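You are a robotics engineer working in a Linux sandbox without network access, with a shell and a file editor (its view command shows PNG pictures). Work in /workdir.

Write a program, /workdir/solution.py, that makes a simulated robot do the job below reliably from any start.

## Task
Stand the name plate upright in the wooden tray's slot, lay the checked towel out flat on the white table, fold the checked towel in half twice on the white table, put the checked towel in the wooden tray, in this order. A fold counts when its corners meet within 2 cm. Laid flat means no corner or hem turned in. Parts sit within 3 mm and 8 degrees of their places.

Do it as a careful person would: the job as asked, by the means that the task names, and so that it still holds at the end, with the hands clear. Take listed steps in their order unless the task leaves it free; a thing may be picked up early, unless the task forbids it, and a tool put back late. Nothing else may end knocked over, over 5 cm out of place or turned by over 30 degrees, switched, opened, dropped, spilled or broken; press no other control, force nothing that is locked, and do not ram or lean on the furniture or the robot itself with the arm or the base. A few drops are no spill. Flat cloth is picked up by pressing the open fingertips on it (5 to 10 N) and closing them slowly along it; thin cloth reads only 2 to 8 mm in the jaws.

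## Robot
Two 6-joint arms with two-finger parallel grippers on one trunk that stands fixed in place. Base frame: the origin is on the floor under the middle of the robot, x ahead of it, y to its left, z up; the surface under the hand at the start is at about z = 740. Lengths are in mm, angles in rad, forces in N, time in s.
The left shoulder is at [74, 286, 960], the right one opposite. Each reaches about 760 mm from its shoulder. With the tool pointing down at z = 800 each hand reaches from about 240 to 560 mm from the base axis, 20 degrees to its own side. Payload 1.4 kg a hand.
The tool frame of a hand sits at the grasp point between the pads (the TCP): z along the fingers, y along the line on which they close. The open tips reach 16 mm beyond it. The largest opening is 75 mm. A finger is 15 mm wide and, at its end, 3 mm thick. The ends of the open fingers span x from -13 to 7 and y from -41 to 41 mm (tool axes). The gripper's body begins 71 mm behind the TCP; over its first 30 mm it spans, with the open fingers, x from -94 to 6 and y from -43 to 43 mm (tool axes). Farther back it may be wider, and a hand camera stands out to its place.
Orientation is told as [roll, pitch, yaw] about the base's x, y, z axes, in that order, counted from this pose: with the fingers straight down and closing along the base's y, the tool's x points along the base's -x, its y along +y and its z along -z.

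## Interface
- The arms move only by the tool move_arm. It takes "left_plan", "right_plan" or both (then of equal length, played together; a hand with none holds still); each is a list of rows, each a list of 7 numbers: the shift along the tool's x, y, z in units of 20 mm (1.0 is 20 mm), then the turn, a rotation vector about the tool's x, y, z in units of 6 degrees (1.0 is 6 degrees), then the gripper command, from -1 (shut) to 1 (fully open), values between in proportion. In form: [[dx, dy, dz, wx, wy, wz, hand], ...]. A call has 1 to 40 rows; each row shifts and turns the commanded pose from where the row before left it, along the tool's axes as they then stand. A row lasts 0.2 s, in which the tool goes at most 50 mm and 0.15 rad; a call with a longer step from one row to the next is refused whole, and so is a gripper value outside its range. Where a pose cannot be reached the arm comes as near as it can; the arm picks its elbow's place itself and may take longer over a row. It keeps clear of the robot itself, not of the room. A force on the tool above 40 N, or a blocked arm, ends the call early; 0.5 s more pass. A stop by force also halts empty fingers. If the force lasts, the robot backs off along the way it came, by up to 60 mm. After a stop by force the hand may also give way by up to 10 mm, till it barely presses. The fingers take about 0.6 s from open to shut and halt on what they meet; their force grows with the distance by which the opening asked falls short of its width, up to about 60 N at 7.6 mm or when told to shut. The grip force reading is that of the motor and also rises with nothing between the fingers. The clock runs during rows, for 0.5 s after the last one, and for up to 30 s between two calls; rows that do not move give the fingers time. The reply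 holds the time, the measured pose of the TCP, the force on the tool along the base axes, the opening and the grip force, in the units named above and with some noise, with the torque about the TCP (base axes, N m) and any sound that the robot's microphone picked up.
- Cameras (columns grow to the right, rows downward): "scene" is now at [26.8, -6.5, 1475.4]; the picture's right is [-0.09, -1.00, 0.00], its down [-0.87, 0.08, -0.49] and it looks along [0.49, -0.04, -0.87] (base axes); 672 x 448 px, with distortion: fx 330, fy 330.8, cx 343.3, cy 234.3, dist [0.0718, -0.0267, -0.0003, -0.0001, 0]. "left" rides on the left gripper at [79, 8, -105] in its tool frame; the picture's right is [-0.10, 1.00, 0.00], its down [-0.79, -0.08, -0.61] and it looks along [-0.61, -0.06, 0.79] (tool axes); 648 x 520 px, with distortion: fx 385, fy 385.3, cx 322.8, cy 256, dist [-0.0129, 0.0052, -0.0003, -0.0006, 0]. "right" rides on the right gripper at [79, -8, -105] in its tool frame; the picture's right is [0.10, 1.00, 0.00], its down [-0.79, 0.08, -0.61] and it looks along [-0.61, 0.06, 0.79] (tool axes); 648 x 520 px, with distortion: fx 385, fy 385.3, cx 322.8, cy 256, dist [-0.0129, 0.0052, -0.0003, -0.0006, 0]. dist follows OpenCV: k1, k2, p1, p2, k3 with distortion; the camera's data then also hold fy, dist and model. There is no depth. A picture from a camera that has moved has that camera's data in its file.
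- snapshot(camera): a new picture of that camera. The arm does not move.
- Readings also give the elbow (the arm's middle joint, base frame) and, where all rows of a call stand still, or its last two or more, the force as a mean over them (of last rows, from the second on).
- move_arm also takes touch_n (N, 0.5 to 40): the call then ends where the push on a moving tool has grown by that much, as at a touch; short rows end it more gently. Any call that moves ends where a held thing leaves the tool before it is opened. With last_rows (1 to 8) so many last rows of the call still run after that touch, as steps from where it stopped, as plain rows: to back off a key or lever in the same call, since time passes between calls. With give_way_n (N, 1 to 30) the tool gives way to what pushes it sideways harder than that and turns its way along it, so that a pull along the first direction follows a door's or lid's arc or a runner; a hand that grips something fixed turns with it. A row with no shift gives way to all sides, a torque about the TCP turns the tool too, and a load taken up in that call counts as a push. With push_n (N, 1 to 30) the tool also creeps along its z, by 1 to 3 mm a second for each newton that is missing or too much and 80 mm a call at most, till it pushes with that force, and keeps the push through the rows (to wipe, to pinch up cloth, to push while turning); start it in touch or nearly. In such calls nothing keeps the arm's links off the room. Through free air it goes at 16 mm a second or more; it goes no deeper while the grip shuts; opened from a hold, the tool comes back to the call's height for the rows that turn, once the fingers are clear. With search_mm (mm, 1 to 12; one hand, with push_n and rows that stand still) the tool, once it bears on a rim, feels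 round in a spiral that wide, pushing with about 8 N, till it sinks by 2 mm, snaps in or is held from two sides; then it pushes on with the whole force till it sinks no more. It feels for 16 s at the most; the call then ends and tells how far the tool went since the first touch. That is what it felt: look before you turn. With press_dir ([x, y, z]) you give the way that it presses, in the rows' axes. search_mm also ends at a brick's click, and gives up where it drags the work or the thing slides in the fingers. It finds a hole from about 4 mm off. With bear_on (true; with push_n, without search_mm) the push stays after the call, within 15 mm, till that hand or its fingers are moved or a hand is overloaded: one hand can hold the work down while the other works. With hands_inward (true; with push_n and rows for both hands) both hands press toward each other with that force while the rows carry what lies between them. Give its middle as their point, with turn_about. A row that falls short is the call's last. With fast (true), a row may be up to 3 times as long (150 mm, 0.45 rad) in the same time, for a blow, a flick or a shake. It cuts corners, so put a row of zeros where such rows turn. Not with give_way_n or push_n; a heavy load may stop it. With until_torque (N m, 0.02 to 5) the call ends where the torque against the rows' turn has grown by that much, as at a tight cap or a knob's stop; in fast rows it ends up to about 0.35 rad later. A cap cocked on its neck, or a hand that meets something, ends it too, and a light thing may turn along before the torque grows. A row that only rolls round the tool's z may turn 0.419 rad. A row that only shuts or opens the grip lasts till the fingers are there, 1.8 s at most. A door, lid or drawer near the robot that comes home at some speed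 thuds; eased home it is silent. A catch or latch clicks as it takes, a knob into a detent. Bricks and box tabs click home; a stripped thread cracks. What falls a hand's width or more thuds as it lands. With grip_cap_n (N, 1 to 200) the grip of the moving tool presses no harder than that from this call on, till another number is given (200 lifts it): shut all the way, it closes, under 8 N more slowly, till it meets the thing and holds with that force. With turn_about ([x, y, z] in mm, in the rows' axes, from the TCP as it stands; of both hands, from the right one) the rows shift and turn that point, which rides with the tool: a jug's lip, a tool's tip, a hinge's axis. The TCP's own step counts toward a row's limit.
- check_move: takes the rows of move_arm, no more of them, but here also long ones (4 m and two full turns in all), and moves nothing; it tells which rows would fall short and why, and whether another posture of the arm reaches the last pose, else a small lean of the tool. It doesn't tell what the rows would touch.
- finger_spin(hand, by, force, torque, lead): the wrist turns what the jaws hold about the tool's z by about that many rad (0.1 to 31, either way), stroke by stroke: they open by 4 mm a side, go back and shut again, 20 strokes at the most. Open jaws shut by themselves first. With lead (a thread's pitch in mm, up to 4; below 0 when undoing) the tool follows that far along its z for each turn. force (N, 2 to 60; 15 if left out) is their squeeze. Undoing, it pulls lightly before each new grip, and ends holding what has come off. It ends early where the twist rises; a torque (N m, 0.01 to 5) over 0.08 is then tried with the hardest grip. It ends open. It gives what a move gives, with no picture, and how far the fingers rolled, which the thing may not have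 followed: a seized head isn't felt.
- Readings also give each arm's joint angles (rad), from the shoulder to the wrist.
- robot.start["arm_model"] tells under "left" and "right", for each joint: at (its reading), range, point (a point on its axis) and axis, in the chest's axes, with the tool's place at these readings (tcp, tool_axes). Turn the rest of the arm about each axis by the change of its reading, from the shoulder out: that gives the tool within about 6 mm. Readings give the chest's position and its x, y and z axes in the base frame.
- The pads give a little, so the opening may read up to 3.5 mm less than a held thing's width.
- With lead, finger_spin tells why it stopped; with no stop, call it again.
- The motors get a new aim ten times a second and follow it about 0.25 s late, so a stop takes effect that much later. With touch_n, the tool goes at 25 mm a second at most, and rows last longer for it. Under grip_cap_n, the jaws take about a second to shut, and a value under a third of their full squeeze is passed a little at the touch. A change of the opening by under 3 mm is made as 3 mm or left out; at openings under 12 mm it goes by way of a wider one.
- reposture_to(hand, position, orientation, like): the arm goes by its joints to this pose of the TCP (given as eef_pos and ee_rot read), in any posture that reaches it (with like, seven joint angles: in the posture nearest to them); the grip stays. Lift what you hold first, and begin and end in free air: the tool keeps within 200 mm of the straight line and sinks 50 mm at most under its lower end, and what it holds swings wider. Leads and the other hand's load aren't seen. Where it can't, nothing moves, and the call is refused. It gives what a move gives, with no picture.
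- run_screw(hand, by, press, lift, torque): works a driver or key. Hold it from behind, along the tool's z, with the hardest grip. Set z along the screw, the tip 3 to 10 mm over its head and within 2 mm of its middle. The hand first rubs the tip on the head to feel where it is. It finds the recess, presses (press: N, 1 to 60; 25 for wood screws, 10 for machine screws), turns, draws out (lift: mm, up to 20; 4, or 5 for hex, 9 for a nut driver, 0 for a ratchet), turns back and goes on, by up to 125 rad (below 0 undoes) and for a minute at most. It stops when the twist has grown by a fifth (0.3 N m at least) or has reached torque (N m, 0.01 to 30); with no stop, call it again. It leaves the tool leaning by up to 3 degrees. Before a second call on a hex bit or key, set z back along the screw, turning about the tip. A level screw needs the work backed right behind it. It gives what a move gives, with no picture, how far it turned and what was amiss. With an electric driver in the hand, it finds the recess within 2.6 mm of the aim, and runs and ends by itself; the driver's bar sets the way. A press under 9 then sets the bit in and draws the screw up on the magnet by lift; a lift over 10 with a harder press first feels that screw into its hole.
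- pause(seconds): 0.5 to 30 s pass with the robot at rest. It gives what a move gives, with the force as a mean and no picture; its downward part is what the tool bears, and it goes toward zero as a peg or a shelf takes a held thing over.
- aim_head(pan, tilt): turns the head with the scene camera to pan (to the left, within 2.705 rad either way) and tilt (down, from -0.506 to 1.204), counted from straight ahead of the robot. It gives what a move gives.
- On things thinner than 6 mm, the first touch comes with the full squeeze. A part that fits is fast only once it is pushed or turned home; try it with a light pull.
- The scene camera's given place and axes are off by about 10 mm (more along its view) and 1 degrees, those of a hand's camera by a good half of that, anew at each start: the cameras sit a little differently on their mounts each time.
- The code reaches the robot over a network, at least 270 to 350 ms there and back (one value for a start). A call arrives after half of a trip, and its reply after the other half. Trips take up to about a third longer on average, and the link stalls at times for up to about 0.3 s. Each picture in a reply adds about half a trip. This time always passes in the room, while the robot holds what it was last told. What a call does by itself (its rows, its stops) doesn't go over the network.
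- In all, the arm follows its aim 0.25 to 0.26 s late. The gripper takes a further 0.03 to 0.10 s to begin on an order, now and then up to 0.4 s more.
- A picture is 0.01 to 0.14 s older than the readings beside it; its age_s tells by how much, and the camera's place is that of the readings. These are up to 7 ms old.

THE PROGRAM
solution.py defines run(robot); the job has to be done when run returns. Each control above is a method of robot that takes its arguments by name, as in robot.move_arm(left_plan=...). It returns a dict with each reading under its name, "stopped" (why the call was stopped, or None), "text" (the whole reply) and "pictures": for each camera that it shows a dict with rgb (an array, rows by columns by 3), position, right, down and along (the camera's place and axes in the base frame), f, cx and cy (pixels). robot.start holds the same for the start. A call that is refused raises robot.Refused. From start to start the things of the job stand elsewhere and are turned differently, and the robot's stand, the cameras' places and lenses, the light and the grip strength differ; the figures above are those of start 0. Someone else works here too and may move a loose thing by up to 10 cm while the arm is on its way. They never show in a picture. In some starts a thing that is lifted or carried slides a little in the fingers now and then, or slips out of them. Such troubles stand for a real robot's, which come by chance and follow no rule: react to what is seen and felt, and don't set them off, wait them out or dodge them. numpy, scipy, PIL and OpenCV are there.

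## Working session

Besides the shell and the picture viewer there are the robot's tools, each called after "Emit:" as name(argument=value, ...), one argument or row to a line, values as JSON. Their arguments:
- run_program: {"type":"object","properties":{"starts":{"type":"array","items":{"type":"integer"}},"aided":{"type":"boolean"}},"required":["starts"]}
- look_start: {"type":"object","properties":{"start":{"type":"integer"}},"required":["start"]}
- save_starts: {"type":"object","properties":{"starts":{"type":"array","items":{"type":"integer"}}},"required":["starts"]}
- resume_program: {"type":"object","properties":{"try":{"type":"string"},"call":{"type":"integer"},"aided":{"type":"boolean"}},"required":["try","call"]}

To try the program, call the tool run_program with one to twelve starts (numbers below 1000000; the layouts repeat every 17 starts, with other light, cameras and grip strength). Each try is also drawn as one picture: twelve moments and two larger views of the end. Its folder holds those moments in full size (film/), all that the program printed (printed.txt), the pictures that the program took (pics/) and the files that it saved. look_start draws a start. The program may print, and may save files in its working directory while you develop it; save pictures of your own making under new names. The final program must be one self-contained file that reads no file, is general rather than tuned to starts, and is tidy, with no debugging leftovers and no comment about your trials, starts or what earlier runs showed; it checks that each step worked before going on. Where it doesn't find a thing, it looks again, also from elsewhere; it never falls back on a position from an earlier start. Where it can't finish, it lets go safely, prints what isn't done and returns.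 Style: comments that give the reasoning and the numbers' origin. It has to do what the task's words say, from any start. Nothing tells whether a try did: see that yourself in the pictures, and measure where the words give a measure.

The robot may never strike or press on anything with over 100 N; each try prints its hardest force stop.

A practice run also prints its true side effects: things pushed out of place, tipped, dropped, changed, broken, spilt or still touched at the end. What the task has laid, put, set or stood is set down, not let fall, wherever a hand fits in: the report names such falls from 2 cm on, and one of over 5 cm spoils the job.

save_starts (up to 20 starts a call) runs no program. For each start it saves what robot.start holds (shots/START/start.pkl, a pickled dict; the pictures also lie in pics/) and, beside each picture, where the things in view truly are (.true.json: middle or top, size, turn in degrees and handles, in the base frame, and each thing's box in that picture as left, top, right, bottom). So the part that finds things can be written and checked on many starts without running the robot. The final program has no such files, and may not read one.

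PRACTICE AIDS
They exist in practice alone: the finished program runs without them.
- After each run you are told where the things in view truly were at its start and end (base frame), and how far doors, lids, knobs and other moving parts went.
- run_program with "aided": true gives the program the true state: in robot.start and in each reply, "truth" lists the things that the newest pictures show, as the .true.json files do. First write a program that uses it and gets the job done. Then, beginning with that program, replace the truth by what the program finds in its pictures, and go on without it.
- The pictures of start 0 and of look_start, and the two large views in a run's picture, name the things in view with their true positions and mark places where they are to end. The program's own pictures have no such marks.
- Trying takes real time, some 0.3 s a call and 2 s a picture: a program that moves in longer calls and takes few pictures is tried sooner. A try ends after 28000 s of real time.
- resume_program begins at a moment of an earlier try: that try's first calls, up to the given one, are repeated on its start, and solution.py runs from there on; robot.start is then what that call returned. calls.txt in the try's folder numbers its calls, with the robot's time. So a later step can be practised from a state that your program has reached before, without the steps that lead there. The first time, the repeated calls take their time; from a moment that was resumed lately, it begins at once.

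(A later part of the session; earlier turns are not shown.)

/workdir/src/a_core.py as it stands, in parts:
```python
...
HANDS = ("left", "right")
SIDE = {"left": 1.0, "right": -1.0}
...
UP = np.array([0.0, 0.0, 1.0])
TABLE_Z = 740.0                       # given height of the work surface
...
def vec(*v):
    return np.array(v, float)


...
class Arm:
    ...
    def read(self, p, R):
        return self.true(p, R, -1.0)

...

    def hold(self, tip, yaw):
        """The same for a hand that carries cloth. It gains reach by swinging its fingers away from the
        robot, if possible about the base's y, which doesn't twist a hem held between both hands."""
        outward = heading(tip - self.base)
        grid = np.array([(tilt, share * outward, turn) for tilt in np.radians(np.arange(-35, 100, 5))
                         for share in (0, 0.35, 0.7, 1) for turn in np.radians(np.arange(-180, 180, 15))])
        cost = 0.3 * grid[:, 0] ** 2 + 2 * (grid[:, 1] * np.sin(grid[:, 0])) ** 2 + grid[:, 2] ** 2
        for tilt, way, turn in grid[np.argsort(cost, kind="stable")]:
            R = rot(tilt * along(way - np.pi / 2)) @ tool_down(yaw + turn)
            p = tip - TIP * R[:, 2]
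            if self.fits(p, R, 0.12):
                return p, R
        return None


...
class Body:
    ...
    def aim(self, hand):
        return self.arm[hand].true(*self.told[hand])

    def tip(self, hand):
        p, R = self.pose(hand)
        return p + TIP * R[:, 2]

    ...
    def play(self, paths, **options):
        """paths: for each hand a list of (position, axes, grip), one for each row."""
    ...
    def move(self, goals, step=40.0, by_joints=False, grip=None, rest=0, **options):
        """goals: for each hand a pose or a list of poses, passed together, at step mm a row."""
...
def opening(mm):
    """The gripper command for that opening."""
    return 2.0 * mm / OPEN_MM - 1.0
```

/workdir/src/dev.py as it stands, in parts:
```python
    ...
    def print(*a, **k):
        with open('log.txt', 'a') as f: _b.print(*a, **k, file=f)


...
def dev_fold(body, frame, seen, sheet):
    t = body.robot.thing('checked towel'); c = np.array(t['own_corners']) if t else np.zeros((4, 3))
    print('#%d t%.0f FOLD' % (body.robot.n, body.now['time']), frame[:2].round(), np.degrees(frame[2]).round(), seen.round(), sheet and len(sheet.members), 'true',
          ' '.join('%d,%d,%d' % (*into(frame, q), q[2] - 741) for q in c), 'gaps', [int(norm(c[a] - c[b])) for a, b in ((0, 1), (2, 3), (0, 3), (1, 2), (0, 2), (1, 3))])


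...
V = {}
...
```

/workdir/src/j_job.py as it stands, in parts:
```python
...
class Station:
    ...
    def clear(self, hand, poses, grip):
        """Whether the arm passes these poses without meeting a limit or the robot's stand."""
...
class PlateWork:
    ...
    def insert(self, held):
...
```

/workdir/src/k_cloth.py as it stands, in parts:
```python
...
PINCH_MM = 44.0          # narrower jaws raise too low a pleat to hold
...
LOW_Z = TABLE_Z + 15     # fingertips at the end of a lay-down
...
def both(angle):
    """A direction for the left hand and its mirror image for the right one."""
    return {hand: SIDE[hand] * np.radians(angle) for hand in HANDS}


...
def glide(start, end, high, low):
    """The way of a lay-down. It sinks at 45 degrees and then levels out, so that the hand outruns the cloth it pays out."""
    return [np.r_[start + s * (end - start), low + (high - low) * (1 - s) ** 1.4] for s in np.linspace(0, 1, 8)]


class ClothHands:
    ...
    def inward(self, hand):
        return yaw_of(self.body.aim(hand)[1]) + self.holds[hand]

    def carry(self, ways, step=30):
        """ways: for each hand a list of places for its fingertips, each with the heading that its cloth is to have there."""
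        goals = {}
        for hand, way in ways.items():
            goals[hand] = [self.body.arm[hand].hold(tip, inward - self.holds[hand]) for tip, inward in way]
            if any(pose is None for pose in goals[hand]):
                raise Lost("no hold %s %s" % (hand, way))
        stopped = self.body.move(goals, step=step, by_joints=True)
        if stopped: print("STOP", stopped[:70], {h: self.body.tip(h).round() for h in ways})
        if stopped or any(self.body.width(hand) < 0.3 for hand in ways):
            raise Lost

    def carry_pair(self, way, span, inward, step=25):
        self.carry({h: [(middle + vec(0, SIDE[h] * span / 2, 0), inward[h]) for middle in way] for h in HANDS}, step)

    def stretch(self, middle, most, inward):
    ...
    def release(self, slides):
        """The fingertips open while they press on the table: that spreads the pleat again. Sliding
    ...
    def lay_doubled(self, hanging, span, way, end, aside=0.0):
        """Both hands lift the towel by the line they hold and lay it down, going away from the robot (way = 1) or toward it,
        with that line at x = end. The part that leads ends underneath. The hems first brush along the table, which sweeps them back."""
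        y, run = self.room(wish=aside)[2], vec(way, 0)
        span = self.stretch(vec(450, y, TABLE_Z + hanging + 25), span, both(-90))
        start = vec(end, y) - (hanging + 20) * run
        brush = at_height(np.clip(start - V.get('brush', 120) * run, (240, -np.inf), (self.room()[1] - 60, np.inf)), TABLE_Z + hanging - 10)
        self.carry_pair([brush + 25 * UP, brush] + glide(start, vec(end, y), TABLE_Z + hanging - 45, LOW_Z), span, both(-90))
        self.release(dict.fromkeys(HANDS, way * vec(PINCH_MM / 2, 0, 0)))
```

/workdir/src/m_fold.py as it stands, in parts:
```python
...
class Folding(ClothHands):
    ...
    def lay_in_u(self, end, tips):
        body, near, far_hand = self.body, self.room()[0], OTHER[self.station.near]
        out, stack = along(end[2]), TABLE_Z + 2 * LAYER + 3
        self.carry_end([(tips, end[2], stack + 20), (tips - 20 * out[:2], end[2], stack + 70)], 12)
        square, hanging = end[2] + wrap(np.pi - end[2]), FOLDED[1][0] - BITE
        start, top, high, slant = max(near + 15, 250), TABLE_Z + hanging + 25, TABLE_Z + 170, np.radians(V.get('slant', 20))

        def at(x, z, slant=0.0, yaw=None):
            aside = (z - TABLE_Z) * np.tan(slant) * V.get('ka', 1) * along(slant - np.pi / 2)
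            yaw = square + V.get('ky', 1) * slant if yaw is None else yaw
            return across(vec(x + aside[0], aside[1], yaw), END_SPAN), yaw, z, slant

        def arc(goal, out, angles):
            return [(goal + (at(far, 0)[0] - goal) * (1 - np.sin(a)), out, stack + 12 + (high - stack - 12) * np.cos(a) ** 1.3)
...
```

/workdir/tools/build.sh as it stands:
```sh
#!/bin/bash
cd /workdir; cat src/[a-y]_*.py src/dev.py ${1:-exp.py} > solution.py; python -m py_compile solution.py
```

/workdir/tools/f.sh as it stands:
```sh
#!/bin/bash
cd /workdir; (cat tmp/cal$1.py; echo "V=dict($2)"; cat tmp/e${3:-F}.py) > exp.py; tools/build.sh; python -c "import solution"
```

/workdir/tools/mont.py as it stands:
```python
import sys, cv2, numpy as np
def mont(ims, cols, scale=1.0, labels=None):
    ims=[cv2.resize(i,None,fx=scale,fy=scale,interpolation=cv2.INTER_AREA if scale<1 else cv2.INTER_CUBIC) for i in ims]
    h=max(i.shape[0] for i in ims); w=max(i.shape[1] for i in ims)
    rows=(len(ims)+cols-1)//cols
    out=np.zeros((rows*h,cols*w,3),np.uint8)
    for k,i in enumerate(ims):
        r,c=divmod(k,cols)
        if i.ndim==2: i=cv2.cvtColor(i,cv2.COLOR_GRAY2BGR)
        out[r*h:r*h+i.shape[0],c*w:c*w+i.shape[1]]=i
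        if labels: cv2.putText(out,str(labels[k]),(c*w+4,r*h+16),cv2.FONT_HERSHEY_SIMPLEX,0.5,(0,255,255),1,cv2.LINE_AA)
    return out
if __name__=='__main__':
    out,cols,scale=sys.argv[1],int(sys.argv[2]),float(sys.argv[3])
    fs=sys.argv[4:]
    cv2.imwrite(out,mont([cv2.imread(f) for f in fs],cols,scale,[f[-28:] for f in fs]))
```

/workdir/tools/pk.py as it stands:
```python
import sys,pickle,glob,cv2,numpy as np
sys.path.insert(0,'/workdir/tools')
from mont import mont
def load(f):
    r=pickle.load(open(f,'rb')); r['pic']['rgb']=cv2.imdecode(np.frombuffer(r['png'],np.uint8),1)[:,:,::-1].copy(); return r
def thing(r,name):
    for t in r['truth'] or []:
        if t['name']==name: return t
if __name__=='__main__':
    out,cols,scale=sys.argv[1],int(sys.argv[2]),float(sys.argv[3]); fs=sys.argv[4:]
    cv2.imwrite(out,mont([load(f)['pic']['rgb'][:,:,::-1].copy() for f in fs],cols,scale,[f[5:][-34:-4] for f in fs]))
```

View /workdir/tmp/a.png

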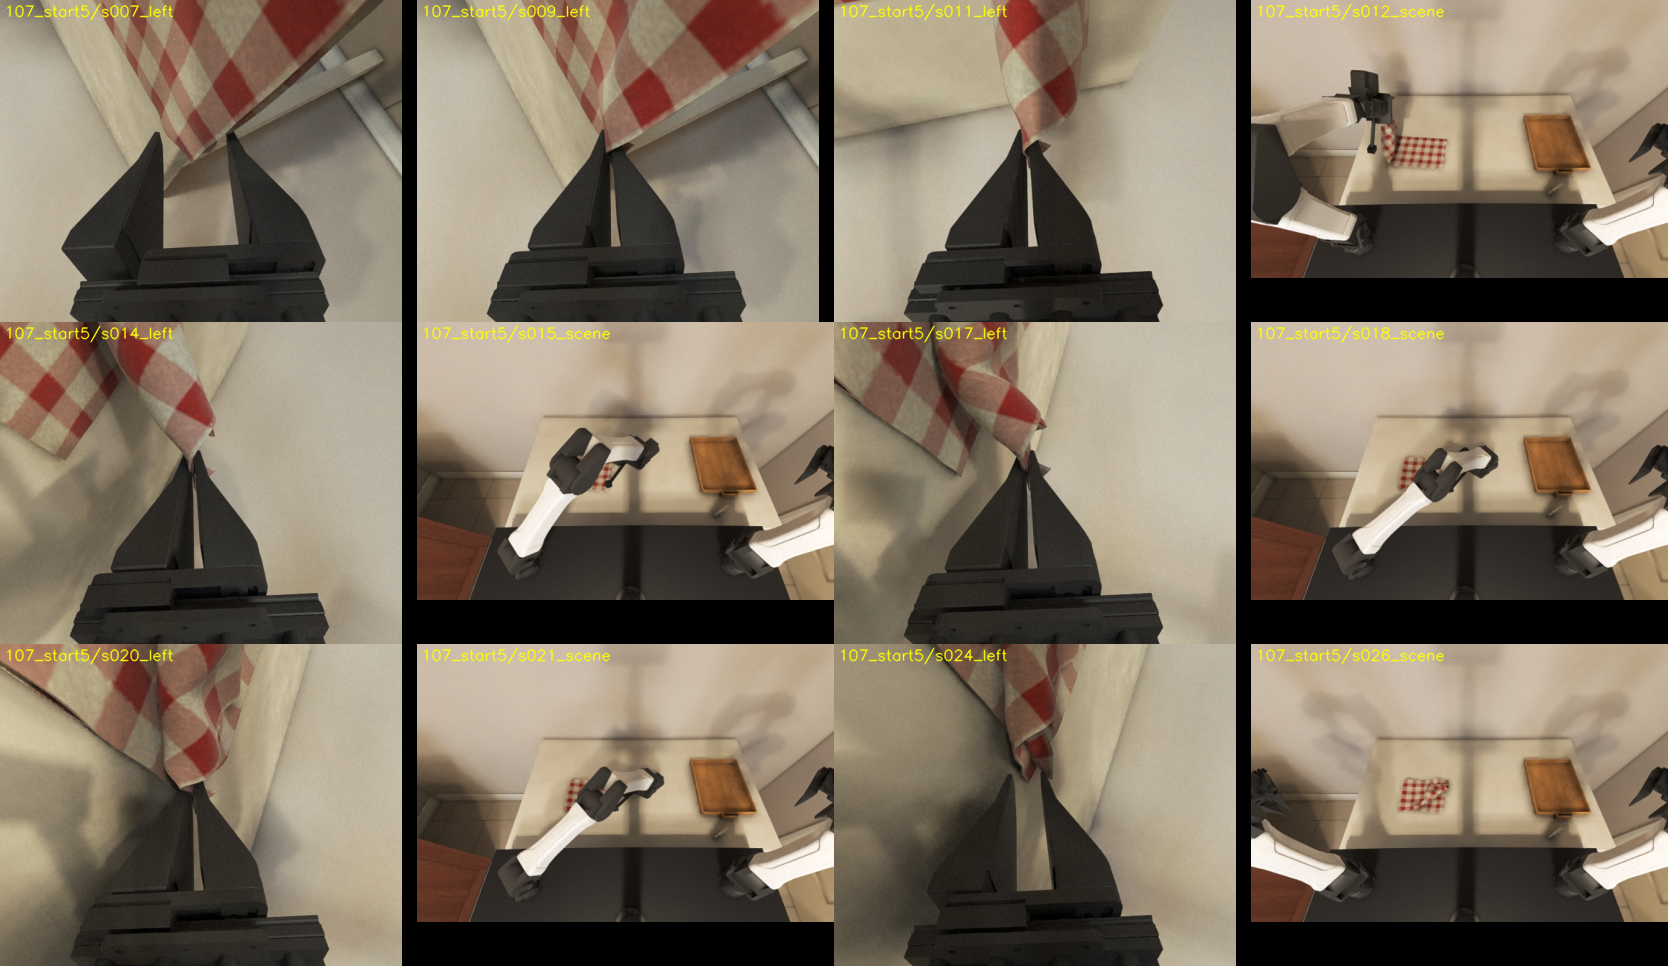

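```bash
cd /workdir; tools/f.sh 57_5 "a=1,v=52" G
```

```text
(no output)
```

Emit:
resume_program(
  try="106_start5",
  call=155,
  aided=true,
)

```text
start 5: the program ran to its end; ended at 388 s after 26 calls; force stops 0; side effects: none; picture: runs/108_start5/film.png
truly, at the start (base frame, mm): name plate middle [238.0, -357.0, 768.0], turned -58.0 degrees; checked towel middle [447.0, 238.0, 759.0], its own corners [[408.0, 245.0, 741.0], [339.0, 164.0, 770.0], [445.0, 144.0, 741.0], [608.0, 287.0, 741.0]], 30% lying open; white table top [480.0, -55.0, 740.0], turned -90.0 degrees; linen tray top [470.0, -420.0, 746.0], turned -90.0 degrees; wooden tray middle [461.0, -420.0, 755.0], turned -90.0 degrees
truly, at the end (base frame, mm): name plate middle [238.0, -357.0, 768.0], turned -58.0 degrees; checked towel middle [429.0, 181.0, 745.0], its own corners [[487.0, 75.0, 743.0], [486.0, 78.0, 741.0], [526.0, 122.0, 741.0], [464.0, 88.0, 745.0]], 28% lying open; white table top [480.0, -55.0, 740.0], turned -90.0 degrees; linen tray top [470.0, -420.0, 746.0], turned -90.0 degrees; wooden tray middle [461.0, -420.0, 755.0], turned -90.0 degrees
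{'a': 1, 'v': 52} margin 0.61615746881532 bite 15.024560815642724 z [ 50.8 -63.  -58.8] x [-77.8 -62.8  -0. ]
tip off [ 0.1 -0.   0.6]
w 2.7
#12 t367 FOLD [0. 0.] 0.0 [0. 0.] None true 491,76,2 490,79,0 488,293,190 483,264,187 gaps [3, 29, 263, 286, 287, 263]
#15 t372 FOLD [0. 0.] 0.0 [0. 0.] None true 491,76,2 490,79,0 485,105,109 454,88,74 gaps [3, 49, 81, 112, 111, 82]
#18 t375 FOLD [0. 0.] 0.0 [0. 0.] None true 491,76,2 490,79,0 486,81,62 457,73,25 gaps [3, 47, 41, 62, 60, 41]
#21 t378 FOLD [0. 0.] 0.0 [0. 0.] None true 486,75,1 486,78,0 488,76,18 458,72,2 gaps [3, 34, 28, 18, 17, 28]
tip off [4.6 1.2 7.5] 2.7
#24 t383 FOLD [0. 0.] 0.0 [0. 0.] None true 486,74,1 485,77,0 489,62,5 461,69,2 gaps [3, 29, 25, 16, 13, 25]
#26 t388 FOLD [426. 180.] 99.0 [223. 183.] 18 true -113,-44,2 -109,-43,0 -72,-89,0 -96,-23,4 gaps [3, 70, 26, 59, 61, 24]
```

```bash
cd /workdir; python tools/pk.py tmp/a.png 4 0.62 runs/108_start5/s0*_*.pkl
```

```text
(no output)
```

View /workdir/tmp/a.png

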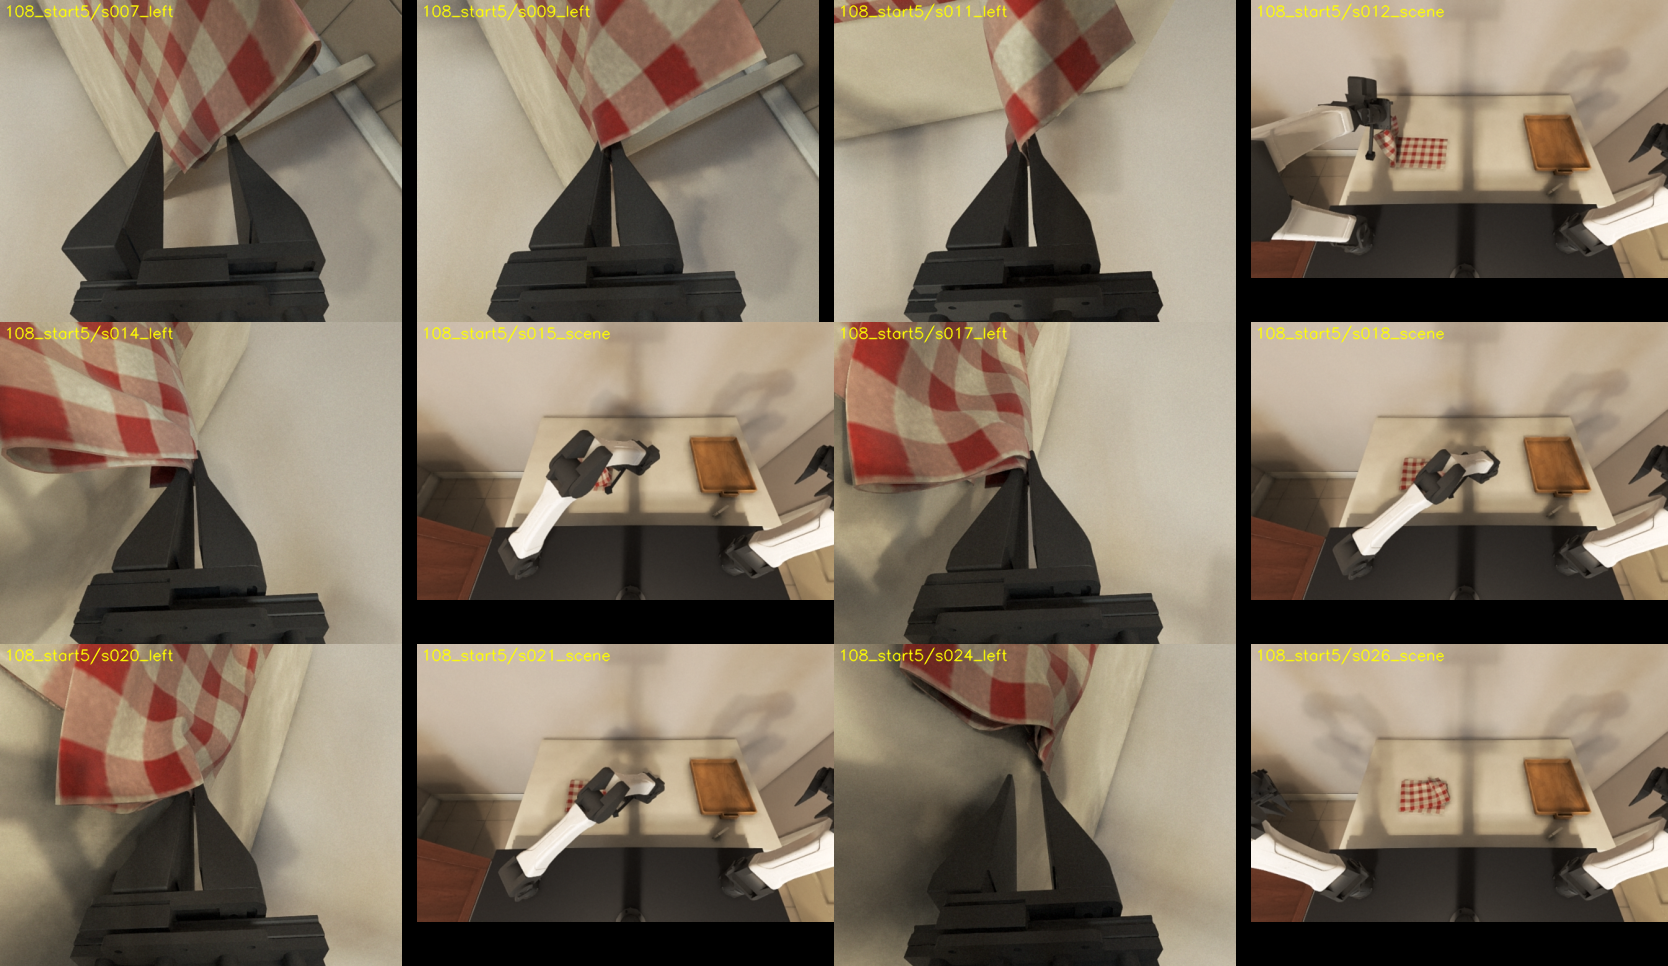

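```bash
cd /workdir; cat src/l_flat.py
```

```text
# ---------------------------------------------------------------- step 2: laying the towel flat

HEM_SPAN = WIDE_SPAN + 30        # with room to open the jaws


def corner_spot(frame, toward):
    """The grip at a corner, for the one of its two hems that runs more nearly toward that heading."""
    axis = int(np.sin(toward - frame[2] - np.pi / 4) > 0)
    return Spot(out_of(frame, np.roll(HEM_GRIP, axis)), frame[2] + np.pi / 2 * (1 - axis), frame[2] + np.pi / 4)


def clean_corners(sheets):
    return [corner.frame for sheet in sheets for corner in sheet.corners if corner.flaw < CLEAN]


def hem_spots(sheet, k, insets):
    """The two grips on the hem that starts at corner k, and how far apart they are on the cloth.
    A flap that is turned in may reach 30 mm farther than it shows."""
    first, last = HEM_GRIP[0] + insets + 30 * (insets > 0)
    span = TOWEL[k % 2] - first - last
    frames = sheet.frames(out_of(CORNERS[k], vec((first, HEM_GRIP[1]), (first + span, HEM_GRIP[1])))) + (0, 0, CORNERS[k][2])
    return [Spot(frame[:2], frame[2] + np.pi / 2, frame[2] + turn) for frame, turn in zip(frames, (np.pi / 4, 3 * np.pi / 4))], span


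class Flattening(ClothHands):
    """Looks, does what helps most, and looks again."""

    def run(self):
        self.before, self.stalls, fetched = np.inf, 0, False       # before: the faults before the last pass
        self.cornered = set()                                      # the hands whose last grip was on a true corner
        for _ in range(30):
            top = self.look()
            sheets = top.sheets()
            dev_state(self.body, sheets)
            try:
                if not top.cloth.any():
                    raise Lost
                if sheets and self.stalls < 2 and (result := self.improve(sheets, fetched)):
                    if result == "flat":
                        return sheets[0]
                else:
                    self.before, self.stalls = np.inf, 0
                    self.open_up(top, sheets, fetched)
                fetched = False
            except OutOfReach as lost:
                blame(lost)
                self.put_down()
                self.stalls += fetched
                fetched = True
                self.fetch(self.look())
            except Lost as lost:
                blame(lost)
                self.put_down()
                self.stalls += 1
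        raise Trouble("the towel does not lie flat")

    def improve(self, sheets, fetched):
        """One step with a towel that shows some of a hem: returns "flat", "tried", or None if there is too little."""
        sheet, near = sheets[0], self.room()[0]
        faults, before, self.before = sheet.faults().sum(), self.before, np.inf
        flawed = {k for k in range(4) if sheet.corners[k].flaw > CLEAN}
        if faults <= 6:
            for k in sorted(flawed | {sheet.white_corner(), (sheet.white_corner() + 2) % 4}):
                state = self.brush(sheet, k)
                if state != "open":
                    self.turn_over(sheet, k - k % 2) if state == "tucked" else self.hem_pass(sheet, k - k % 2, vec(0, 0))
                    return "tried"
            if faults <= 1 + len(flawed) and sheet.slack() < 12:
                if min(corner.frame[0] for corner in sheet.corners) < near:
                    raise OutOfReach
                return "flat"
        options = []
        for part in sheets[:2]:
            for k in (0, 2):
                insets = part.insets(k)
                spots, span = hem_spots(part, k, insets)
                run = spots[1].point - spots[0].point
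                if min(span, norm(run)) >= HEM_SPAN and abs(run[0]) < 1.4 * abs(run[1]):
                    reached = self.within_reach(by_hand(spots))
                    if reached or not fetched:
                        options.append((span + 50 * reached - 0.1 * spots[0].point[0], part, k, insets))
        if not options:
            return None
        _, part, k, insets = max(options, key=lambda option: option[0])
        print("  hem", k, insets)
        stalled = faults > 0.75 * before
        if stalled and part is sheet and not insets.any():
            self.turn_over(sheet, 2 - k)
        else:
            self.stalls = self.stalls + 1 if stalled else self.stalls * (before == np.inf)
            self.hem_pass(part, k, insets)
            self.before = faults
        return "tried"

    def fetch(self, top):
        """Drags the towel within better reach, or back from over the table's edge. Fingertips that only press leave no crease."""
        if not top.cloth.any():
            return
        points, (near, _, y) = top.inner(1), self.room()
        middle, front = points.mean(0), points[:, 0].min()
        shift = vec(near + 35 - front if front < near + 8 else max(415 - middle[0], max(near - 30, 245) - front), y - middle[1])
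        shift[1] *= min(1, 40 / abs(shift[1] + 1e-9)) if top.share() < 0.45 and abs(shift[1]) < 330 else 1
        print("  fetch", shift)
        point = points[np.linalg.norm(points - middle - 50 * unit(shift), axis=1).argmin()]
        hand = self.nearer_hand(point + shift / 2)
        try:
            poses = [self.pinch_pose(hand, Spot(place, self.azimuth(hand, point) + np.pi / 2, self.azimuth(hand, point)), 60)
                     for place in (point, point + shift)]
        except OutOfReach:
            return
        self.hover({hand: poses[0]}, 60, opening(60))
        self.body.move({hand: [self.pressed(hand, *pose, 6) for pose in poses] + [(poses[1][0] + 60 * UP, poses[1][1])]}, step=12)

    def inspect(self, hand, top, point, inward):
        """Looks closely at an end of the towel. Returns the frame of an open corner there, the close view, and the
        shift from the scene view to it; frame and shift are None where they don't show."""
        close = self.peer({hand: Spot(point, self.azimuth(hand, point) + np.pi / 2, inward)}, 70)[hand]
        frames = [frame for frame in clean_corners(close.sheets()) if norm(out_of(frame, (28, 28)) - point) < 60]
        shift, likeness = top.offset(close, point, vec(0, 0), 70, 18)
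        return min(frames, key=lambda frame: norm(frame[:2] - point), default=None), close, shift if likeness > 0.6 else None

    def take_end(self, hand, top, ends):
        """Pinches the first of these ends that proves to be an open corner, or else the first within reach."""
        plain = None
        for end in ends:
            point = top.within(end, 40)
            inward = heading(point - end)
            try:
                frame, close, shift = self.inspect(hand, top, point, inward)
            except OutOfReach:
                continue
            if frame is not None:       # the hem whose grip turns the wrist least
                ahead = self.azimuth(hand, point) - SIDE[hand] * 0.3
                print("  corner")
                self.cornered.add(hand)
                return self.pinch({hand: corner_spot(frame, ahead if np.cos(ahead - frame[2] - np.pi / 4) > 0 else ahead + np.pi)})
            if plain is None and shift is not None:
                plain = Spot(point + shift, inward + wrap(close.grain(point + shift) - inward, np.pi / 2), inward)
        if plain is None:
            raise OutOfReach
        if not self.within_reach({hand: plain}):
            plain = plain._replace(closing=plain.closing + np.pi / 2)
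        self.cornered.discard(hand)
        self.pinch({hand: plain})

    def open_up(self, top, sheets, fetched):
        """From a heap to a roughly spread towel. It hangs from one corner and is laid down toward that
        hand's side; the other hand takes the end that trails, which is a corner or near one."""
        hand, other = OTHER[self.station.near], self.station.near
        middle, side = top.inner(1).mean(0), SIDE[hand]
        if middle[0] > 475 and not fetched:
            raise OutOfReach
        corners = sorted((frame[:2] for frame in clean_corners(sheets)), key=lambda tip: -side * tip[1])
        self.take_end(hand, top, (corners + top.ends(lambda points: np.linalg.norm(points - middle, axis=1), 3))[:4])
        x = max(self.room()[0] + 130, 400)
        way = glide(vec(x, -side * 40), vec(x, side * 460), TABLE_Z + 515, LOW_Z)[:5]
        self.carry({hand: [(at_height(self.body.tip(hand), 900), self.inward(hand))] +
                    [(tip, -side * np.pi / 2) for tip in [way[0] + 15 * UP] + way[1:]]})
        for last in (False, True):
            top = self.look()
            dev_state(self.body, top.sheets())
            try:
                if not top.cloth.any():
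                    raise Lost
                self.take_end(other, top, top.ends(lambda points: -side * points[:, 1], 1))
                break
            except Lost:
                if last:
                    raise
                self.hover({other: self.body.pose(other)}, 50, 1.0)
        self.spread()
        for _ in range(3):
            if not self.swap():
                break
            self.spread()
        self.let_go(list(self.holds))

    def spread(self):
        """Stretches what the two hands hold and lays it down so that the free side, which comes out best, is the near one."""
        near, _, y = self.room(norm(TOWEL) / 2 + 15)
        span, end = self.stretch(vec(430, y, 1060), 500, both(-90)), max(near + 330, 565)
        self.carry_pair(glide(vec(end - 335, y), vec(end, y), 1050, TABLE_Z + 35), span, both(-90))

    def swap(self):
        """The spread towel shows further corners. One hand takes such a corner instead of what it holds, if that
        brings the two nearer to holding the ends of a long hem. Returns whether one did."""
        top, options = self.look(), []
        sheets = top.sheets()
        dev_state(self.body, sheets)
        for frame in clean_corners(sheets):
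            for hand in HANDS:
                kept = self.body.tip(OTHER[hand])
                off, run = sorted(into(frame, kept))
                on_hem = -70 < off < 110
                # Seen from a corner, the next one is 290 mm off along a short hem and 400 along a long one.
                long = run > (340 if OTHER[hand] in self.cornered else 260)
                spot = corner_spot(frame, heading(kept[:2] - frame[:2]))
                if ((long if on_hem else hand not in self.cornered and run > 220) and SIDE[hand] * (frame[1] - kept[1]) > 60
                        and self.within_reach({hand: spot})):
                    options.append(((hand not in self.cornered, on_hem * run), hand, frame))
        if not options:
            return False
        _, hand, seen = max(options, key=lambda option: option[0])
        print("  swap", hand, _, self.cornered)
        self.let_go([hand])
        frame, _, shift = self.inspect(hand, top, out_of(seen, (28, 28)), seen[2] + np.pi / 4)
        if frame is None and shift is None:
            return False
        frame = seen + np.r_[shift, 0] if frame is None else frame
        self.pinch({hand: corner_spot(frame, heading(self.body.tip(OTHER[hand])[:2] - frame[:2]))})
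        self.cornered.add(hand)
        return True

    def hem_pass(self, sheet, k, insets):
        """Lifts the towel by a long hem, so that whatever is turned in can fall open, and lays it down with the
        same face up: going away from the robot (way = 1) if that is the far hem."""
        spots, span = hem_spots(sheet, k, insets)
        hands = by_hand(spots)
        self.take(hands, sheet.top)
        near, far, y = self.room()
        way = 1 if hands["left"] is spots[1] else -1
        inward, y = both(-90 - 45 * way), y + way * (insets[0] - insets[1]) / 2
        high = TABLE_Z + 17 + min(np.hypot(TOWEL[1] - HEM_GRIP[1], insets.max()), 380)
        span = self.stretch(vec(450, y, high + 15), span + 12, inward)
        end = max(near + 275, 525) if way > 0 else max(near + 80, 325)
        start = end - 330 if way > 0 else min(far - 60, 700)
        self.carry_pair(glide(vec(start, y), vec(end, y), high, STRIP_Z), span, inward)
        self.set_down(vec(way, 0, 0))

    def set_down(self, out):
        """Lets go of a hem. The strip beyond the fingers hangs along them, so they swing
        outward first: it then lands pointing outward instead of being tucked under."""
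        body, goals = self.body, {}
        for hand in self.holds:
            p, R = body.aim(hand)
            tips = p + TIP * R[:, 2], at_height(p + TIP * R[:, 2] + 13 * out, LOW_Z)
            for tilt in np.radians((35, 25, 15)):
                axes = rot(tilt * np.cross(out, UP)) @ tool_down(yaw_of(R))
                poses = [(tip - TIP * axes[:, 2], axes) for tip in tips]
                if hand not in goals and all(body.arm[hand].fits(*pose) for pose in poses):
                    goals[hand] = poses
        if goals:
            body.move(goals, step=20, by_joints=True)
        self.release(dict.fromkeys(HANDS, 32 * out))

    def brush(self, sheet, k):
        """Looks closely at corner k. A small flap is too light to fall open, so the shut fingers stroke it
        outward and press it down. Returns "open", "brushed" or, if that didn't help, "tucked" (under)."""
        frame, body = sheet.corners[k].frame, self.body
        inward = frame[2] + np.pi / 4
        spot = Spot(out_of(frame, (16, 16)), inward, inward)
        hand = self.nearer_hand(spot.point - sheet.place(TOWEL / 2))
        shifts, views = self.match({hand: spot}, sheet.top)
        before = sheet.tip_ink(k, views[hand], shifts[hand])
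        if before > 0.45:
            return "open"
        p, R = self.pinch_pose(hand, shifted(spot, shifts[hand] - 10 * along(inward)[:2]), 60)
        inside = p + 65 * along(inward)
        body.move({hand: (inside + 45 * UP, R)}, grip=-1.0, rest=1)
        body.move({hand: [(inside + 5 * UP, R), (p + 5 * UP, R), (p - 10 * UP, R), (p + 30 * UP, R)]}, step=9)
        close = self.peer({hand: shifted(spot, shifts[hand])}, 30)[hand]
        after = sheet.tip_ink(k, close, sheet.top.offset(close, spot.point, shifts[hand], 70, 14)[0])
        return "tucked" if after < min(before + 0.15, 0.35) else "brushed"

    def turn_over(self, sheet, hem):
        """What is tucked under stays so however the towel is laid down. A fold off the middle brings the
        underside of that hem into the open, 100 mm wide; a pass from there leaves the towel turned over."""
        near = self.room()[0]
        way = 1 if sheet.place(vec(TOWEL[0] / 2, hem * TOWEL[1] / 2))[0] > sheet.place(TOWEL / 2)[0] else -1
        print("  turn over", hem, way)
        self.take(line_spots(sheet, TOWEL[1] / 2 + 50 * (1 - hem), HEM_GRIP[0]), sheet.top)
        self.lay_doubled(TOWEL[1] / 2 + 50, TOWEL[0] - 16, way, max(near + 225, 510) if way > 0 else max(near + 50, 310))
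        top = self.look()
        reds = top.reds()
        sheets = top.sheets(reds[way * reds[:, 0] < (way * reds[:, 0]).min() + 70]) if len(reds) else []
        dev_state(self.body, sheets)
        if not sheets:
            raise Lost
        sheet = sheets[0]
        hem = min((0, 2), key=lambda k: np.abs(sheet.on_cloth[:, 1] - k * TOWEL[1] / 2).mean())
        insets = sheet.insets(hem)
        for k in range(2):
            if insets[k] <= 3 * CHECK and (sheet.corners[hem + k].flaw > CLEAN or hem + k == sheet.white_corner()):
                self.brush(sheet, hem + k)
                insets[k] = 0
        if hem_spots(sheet, hem, insets)[1] >= HEM_SPAN:
            self.hem_pass(sheet, hem, insets)
```

```bash
cd /workdir && cp -r src old/src_108 && python - <<'E'
import re
p='src/a_core.py'; s=open(p).read()
s=s.replace('''    def hold(self, tip, yaw):
        """The same for a hand that carries cloth. It gains reach by swinging its fingers away from the
        robot, if possible about the base's y, which doesn't twist a hem held between both hands."""''','''    def hold(self, tip, yaw, swing=0.0):
        """The same for a hand that carries cloth. It swings its fingers away from the robot, as wished or to
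        gain reach, if possible about the base's y, which doesn't twist a hem held between both hands."""''')
s=s.replace("cost = 0.3 * grid[:, 0] ** 2 + 2 *","cost = 0.3 * (grid[:, 0] - swing) ** 2 + 2 *")
open(p,'w').write(s)
p='src/k_cloth.py'; s=open(p).read()
s=s.replace('''            goals[hand] = [self.body.arm[hand].hold(tip, inward - self.holds[hand]) for tip, inward in way]''','''            goals[hand] = [self.body.arm[hand].hold(tip, inward - self.holds[hand], *swing) for tip, inward, *swing in way]''')
s=s.replace('''    def carry_pair(self, way, span, inward, step=25):
        self.carry({h: [(middle + vec(0, SIDE[h] * span / 2, 0), inward[h]) for middle in way] for h in HANDS}, step)
''','''    def carry_pair(self, way, span, inward, swing=0.0):
        """The fingers swing away from the robot by that angle along the way."""
        self.carry({h: [(middle + vec(0, SIDE[h] * span / 2, 0), inward[h], share * swing)
                        for middle, share in zip(way, np.linspace(0, 1, len(way)))] for h in HANDS}, 25)
''')
old=s[s.index("        self.carry_pair([brush + 25 * UP, brush]"):]
new='''        if way > 0 or not V.get('swing', 50):
            self.carry_pair([brush + 25 * UP, brush] + glide(start, vec(end, y), TABLE_Z + hanging - 45, LOW_Z), span, both(-90))
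            return self.release(dict.fromkeys(HANDS, way * vec(PINCH_MM / 2, 0, 0)))
        self.carry_pair([brush + 25 * UP, brush], span, both(-90))
        self.carry_pair(glide(start, vec(end, y), TABLE_Z + hanging - 45, TABLE_Z + 6), span, both(-90), np.radians(V.get('swing', 50)))
        self.slip_off(vec(-1, 0, 0))

    def slip_off(self, out):
        """Lets go with the fingers lying along the cloth: the upper one lifts, and the lower one draws out from under it."""
        body = self.body
        poses = {hand: body.aim(hand) for hand in self.holds}
        print("   slip", [(body.tip(h), np.degrees(np.arccos(-R[2, 2])).round()) for h, (p, R) in poses.items()])
        body.play({h: [(p + width / 2 * R[:, 1] * np.sign(R[2, 1]) + back * out + 0.2 * back * UP, R, opening(width + 3))
                       for width, back in ((6, 0), (12, 0), (12, 0), (12, 8), (12, 16), (12, 24), (12, 34))] for h, (p, R) in poses.items()})
        self.holds.clear()
        body.move({h: (body.aim(h)[0] + 80 * UP, R) for h, (_, R) in poses.items()}, step=20)
'''
s=s.replace(old,new)
open(p,'w').write(s)
E
grep -n "carry_pair" src/*.py; sed -i "s/np.radians(V.get('slant', 20))/np.radians(V.get('slant', 0))/" src/m_fold.py; sed -i "s/' '.join('%d,%d,%d' % (\*into(frame, q), q\[2\] - 741) for q in c), 'gaps'/' '.join('%d,%d,%d' % (*into(frame, q), q[2] - 741) for q in c), 'z', t and [int(q[2] - 741) for q in t['corners']], t and int(t['top_z'] - 741), 'gaps'/" src/dev.py; tools/f.sh 57_5 "a=0,z=2,end=375" F
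```

```text
src/k_cloth.py:213:    def carry_pair(self, way, span, inward, swing=0.0):
src/k_cloth.py:233:            self.carry_pair([middle], span, inward)
src/k_cloth.py:280:            self.carry_pair([brush + 25 * UP, brush] + glide(start, vec(end, y), TABLE_Z + hanging - 45, LOW_Z), span, both(-90))
src/k_cloth.py:282:        self.carry_pair([brush + 25 * UP, brush], span, both(-90))
src/k_cloth.py:283:        self.carry_pair(glide(start, vec(end, y), TABLE_Z + hanging - 45, TABLE_Z + 6), span, both(-90), np.radians(V.get('swing', 50)))
src/l_flat.py:184:        self.carry_pair(glide(vec(end - 335, y), vec(end, y), 1050, TABLE_Z + 35), span, both(-90))
src/l_flat.py:229:        self.carry_pair(glide(vec(start, y), vec(end, y), high, STRIP_Z), span, inward)
```

Emit:
resume_program(
  try="057_start5",
  call=123,
  aided=true,
)

```text
start 5: the program ran to its end; ended at 422 s after 64 calls; force stops 0; side effects: none; picture: runs/109_start5/film.png
truly, at the start (base frame, mm): name plate middle [238.0, -357.0, 768.0], turned -58.0 degrees; checked towel middle [447.0, 238.0, 759.0], its own corners [[408.0, 245.0, 741.0], [339.0, 164.0, 770.0], [445.0, 144.0, 741.0], [608.0, 287.0, 741.0]], 30% lying open; white table top [480.0, -55.0, 740.0], turned -90.0 degrees; linen tray top [470.0, -420.0, 746.0], turned -90.0 degrees; wooden tray middle [461.0, -420.0, 755.0], turned -90.0 degrees
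truly, at the end (base frame, mm): name plate middle [238.0, -357.0, 768.0], turned -58.0 degrees; checked towel middle [396.0, 3.0, 745.0], its own corners [[289.0, -76.0, 743.0], [294.0, -74.0, 741.0], [280.0, -41.0, 743.0], [306.0, -83.0, 741.0]], 27% lying open; white table top [480.0, -55.0, 740.0], turned -90.0 degrees; linen tray top [470.0, -420.0, 746.0], turned -90.0 degrees; wooden tray middle [461.0, -420.0, 755.0], turned -90.0 degrees
{'a': 0, 'z': 2, 'end': 375}    flanks [-1.9  2.9]
   flanks [-3.7  2.2]
   miss [ 1.8 -5.6]
   miss [0.8 0.1]
#15 l 418,187 y-90 w2.0 c3 d141 r-0.3 M-0.02 z1 F5
#15 r 419,-186 y90 w2.0 c0 d139 r1.1 M0.05 z1 F6
   flanks [0.4 3. ]
   flanks [-2.3  0.6]
   errors {'left': np.float64(1.6783755711545933), 'right': np.float64(-0.8303484521980383)}
  span 389 lag 4
   slip [(array([375. , 340.4, 746.4]), np.float64(45.0)), (array([380.6, -39.3, 749.3]), np.float64(50.0))]
#26 t328 FOLD [446. 153.] -90.0 [437. 159.] 44 true 220,70,2 219,69,0 -217,67,0 -212,68,3 z [0, 10, 4, 2] 10 gaps [2, 5, 433, 437, 438, 432]
#32 t346 FOLD [504. 132.] -140.0 [431. 164.] 44 true 222,69,2 221,69,0 -217,60,0 -212,61,4 z [8, 0, 2, 0] 19 gaps [2, 6, 435, 439, 440, 434]
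   end [ 1.6 -5.9] [ -2.4 158.7] [-0.8 -4.2] [282.7  55.4] [382.1 -68.3]
   end [ 0.1 -0.1] [ -2.6 158.8] [ 1.1 -1.2] [282.4  55.4] [382.  -68.3]
#35 t352 FOLD [332.  -6.] -142.0 [ -3. 159.] None true 0,75,2 -1,75,0 -439,46,0 -435,47,4 z [8, 0, 2, 0] 19 gaps [2, 6, 435, 439, 440, 434]
   miss [-2.  -3.5]
   miss [-1.8 -0.3]
#41 edge [('l', 4.3, array([-4.7,  3.1, -1.3])), ('r', 4.7, array([2.1, 0.9, 0.1]))]
   w [4.3, 2.3]
   w [4.3, 2.3]
   w [4.3, 2.3]
#45 t376 FOLD [0. 0.] 0.0 [0. 0.] None true 242,-72,423 243,-70,423 237,-35,0 289,-70,22 z [435, 435, 22, 20] 437 gaps [2, 66, 403, 424, 424, 403]
   w [4.3, 2.3]
#47 t384 FOLD [0. 0.] 0.0 [0. 0.] None true 598,-74,171 599,-71,171 285,-39,0 308,-82,0 z [156, 3, 0, 156] 185 gaps [3, 48, 336, 358, 358, 337]
   w [4.3, 2.3]
   end [11.2 -3.4] [  2.1 163.4] [-8.9  4. ] [293.4  85.5] [284.4 -77.7]
   end [-1.5  0.2] [  0.9 163.7] [-5.2  6.3] [293.5  85.4] [287.2 -78.1]
#50 t389 FOLD [290.   4.] -182.0 [  1. 164.] None true -113,75,101 -113,73,101 5,40,0 -20,85,0 z [13, 0, 0, 1] 117 gaps [2, 51, 137, 158, 159, 137]
   w [4.3, 2.3]
   laid [array([ 1.8, -1.7,  6.7]), array([3.1, 0.3, 4. ])]
#56 t399 FOLD [290.   4.] -182.0 [0. 0.] None true -21,81,11 -17,74,7 8,44,3 -18,86,0 z [15, 0, 0, 2] 24 gaps [9, 49, 12, 39, 47, 13]
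#62 t416 FOLD [290.   4.] -182.0 [0. 0.] None true -1,79,2 -6,77,0 8,44,2 -18,86,0 z [15, 0, 2, 2] 22 gaps [5, 49, 18, 35, 36, 15]
#64 t421 FOLD [400.   2.] -1.0 [229. 173.] 20 true -108,-80,2 -104,-78,0 -118,-45,2 -91,-87,0 z [15, 0, 2, 2] 22 gaps [5, 49, 18, 35, 36, 15]
```

```bash
cd /workdir; grep -h "edge\| w \[" runs/087_start5/log.txt runs/103_start5/log.txt runs/086_start5/log.txt| cut -c1-200; python tools/pk.py tmp/a.png 4 0.7 runs/109_start5/s0{34,35,45,49,50,55,56,62}_*.pkl;  ls runs/109_start5/*.pkl | tr '\n' ' '
```

```text
#12 edge [('l', 2.7, array([-3.4,  3.7, -1.1])), ('r', 3.9, array([-2.9,  5.1,  0.5]))]
   w [2.7, 3.9]
   w [2.3, 3.5]
   w [2.3, 3.5]
   w [2.3, 3.5]
   w [2.3, 3.5]
runs/109_start5/cal.pkl runs/109_start5/s002_scene.pkl runs/109_start5/s004_left.pkl runs/109_start5/s005_right.pkl runs/109_start5/s007_left.pkl runs/109_start5/s008_right.pkl runs/109_start5/s016_left.pkl runs/109_start5/s017_right.pkl runs/109_start5/s026_scene.pkl runs/109_start5/s032_scene.pkl runs/109_start5/s034_left.pkl runs/109_start5/s035_right.pkl runs/109_start5/s045_scene.pkl runs/109_start5/s047_scene.pkl runs/109_start5/s049_left.pkl runs/109_start5/s050_right.pkl runs/109_start5/s055_left.pkl runs/109_start5/s056_right.pkl runs/109_start5/s062_left.pkl runs/109_start5/s064_scene.pkl 
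```

```bash
cd /workdir && python - <<'E'
import sys; sys.path.insert(0,'tools')
from pk import *
fs=['runs/109_start5/s049_left.pkl','runs/109_start5/s050_right.pkl','runs/109_start5/s055_left.pkl','runs/109_start5/s056_right.pkl']
cv2.imwrite('tmp/a.png',mont([load(f)['pic']['rgb'][0:330,130:520,::-1].copy() for f in fs],2,2.0,[f[-16:-4] for f in fs]))
E
```

```text
(no output)
```

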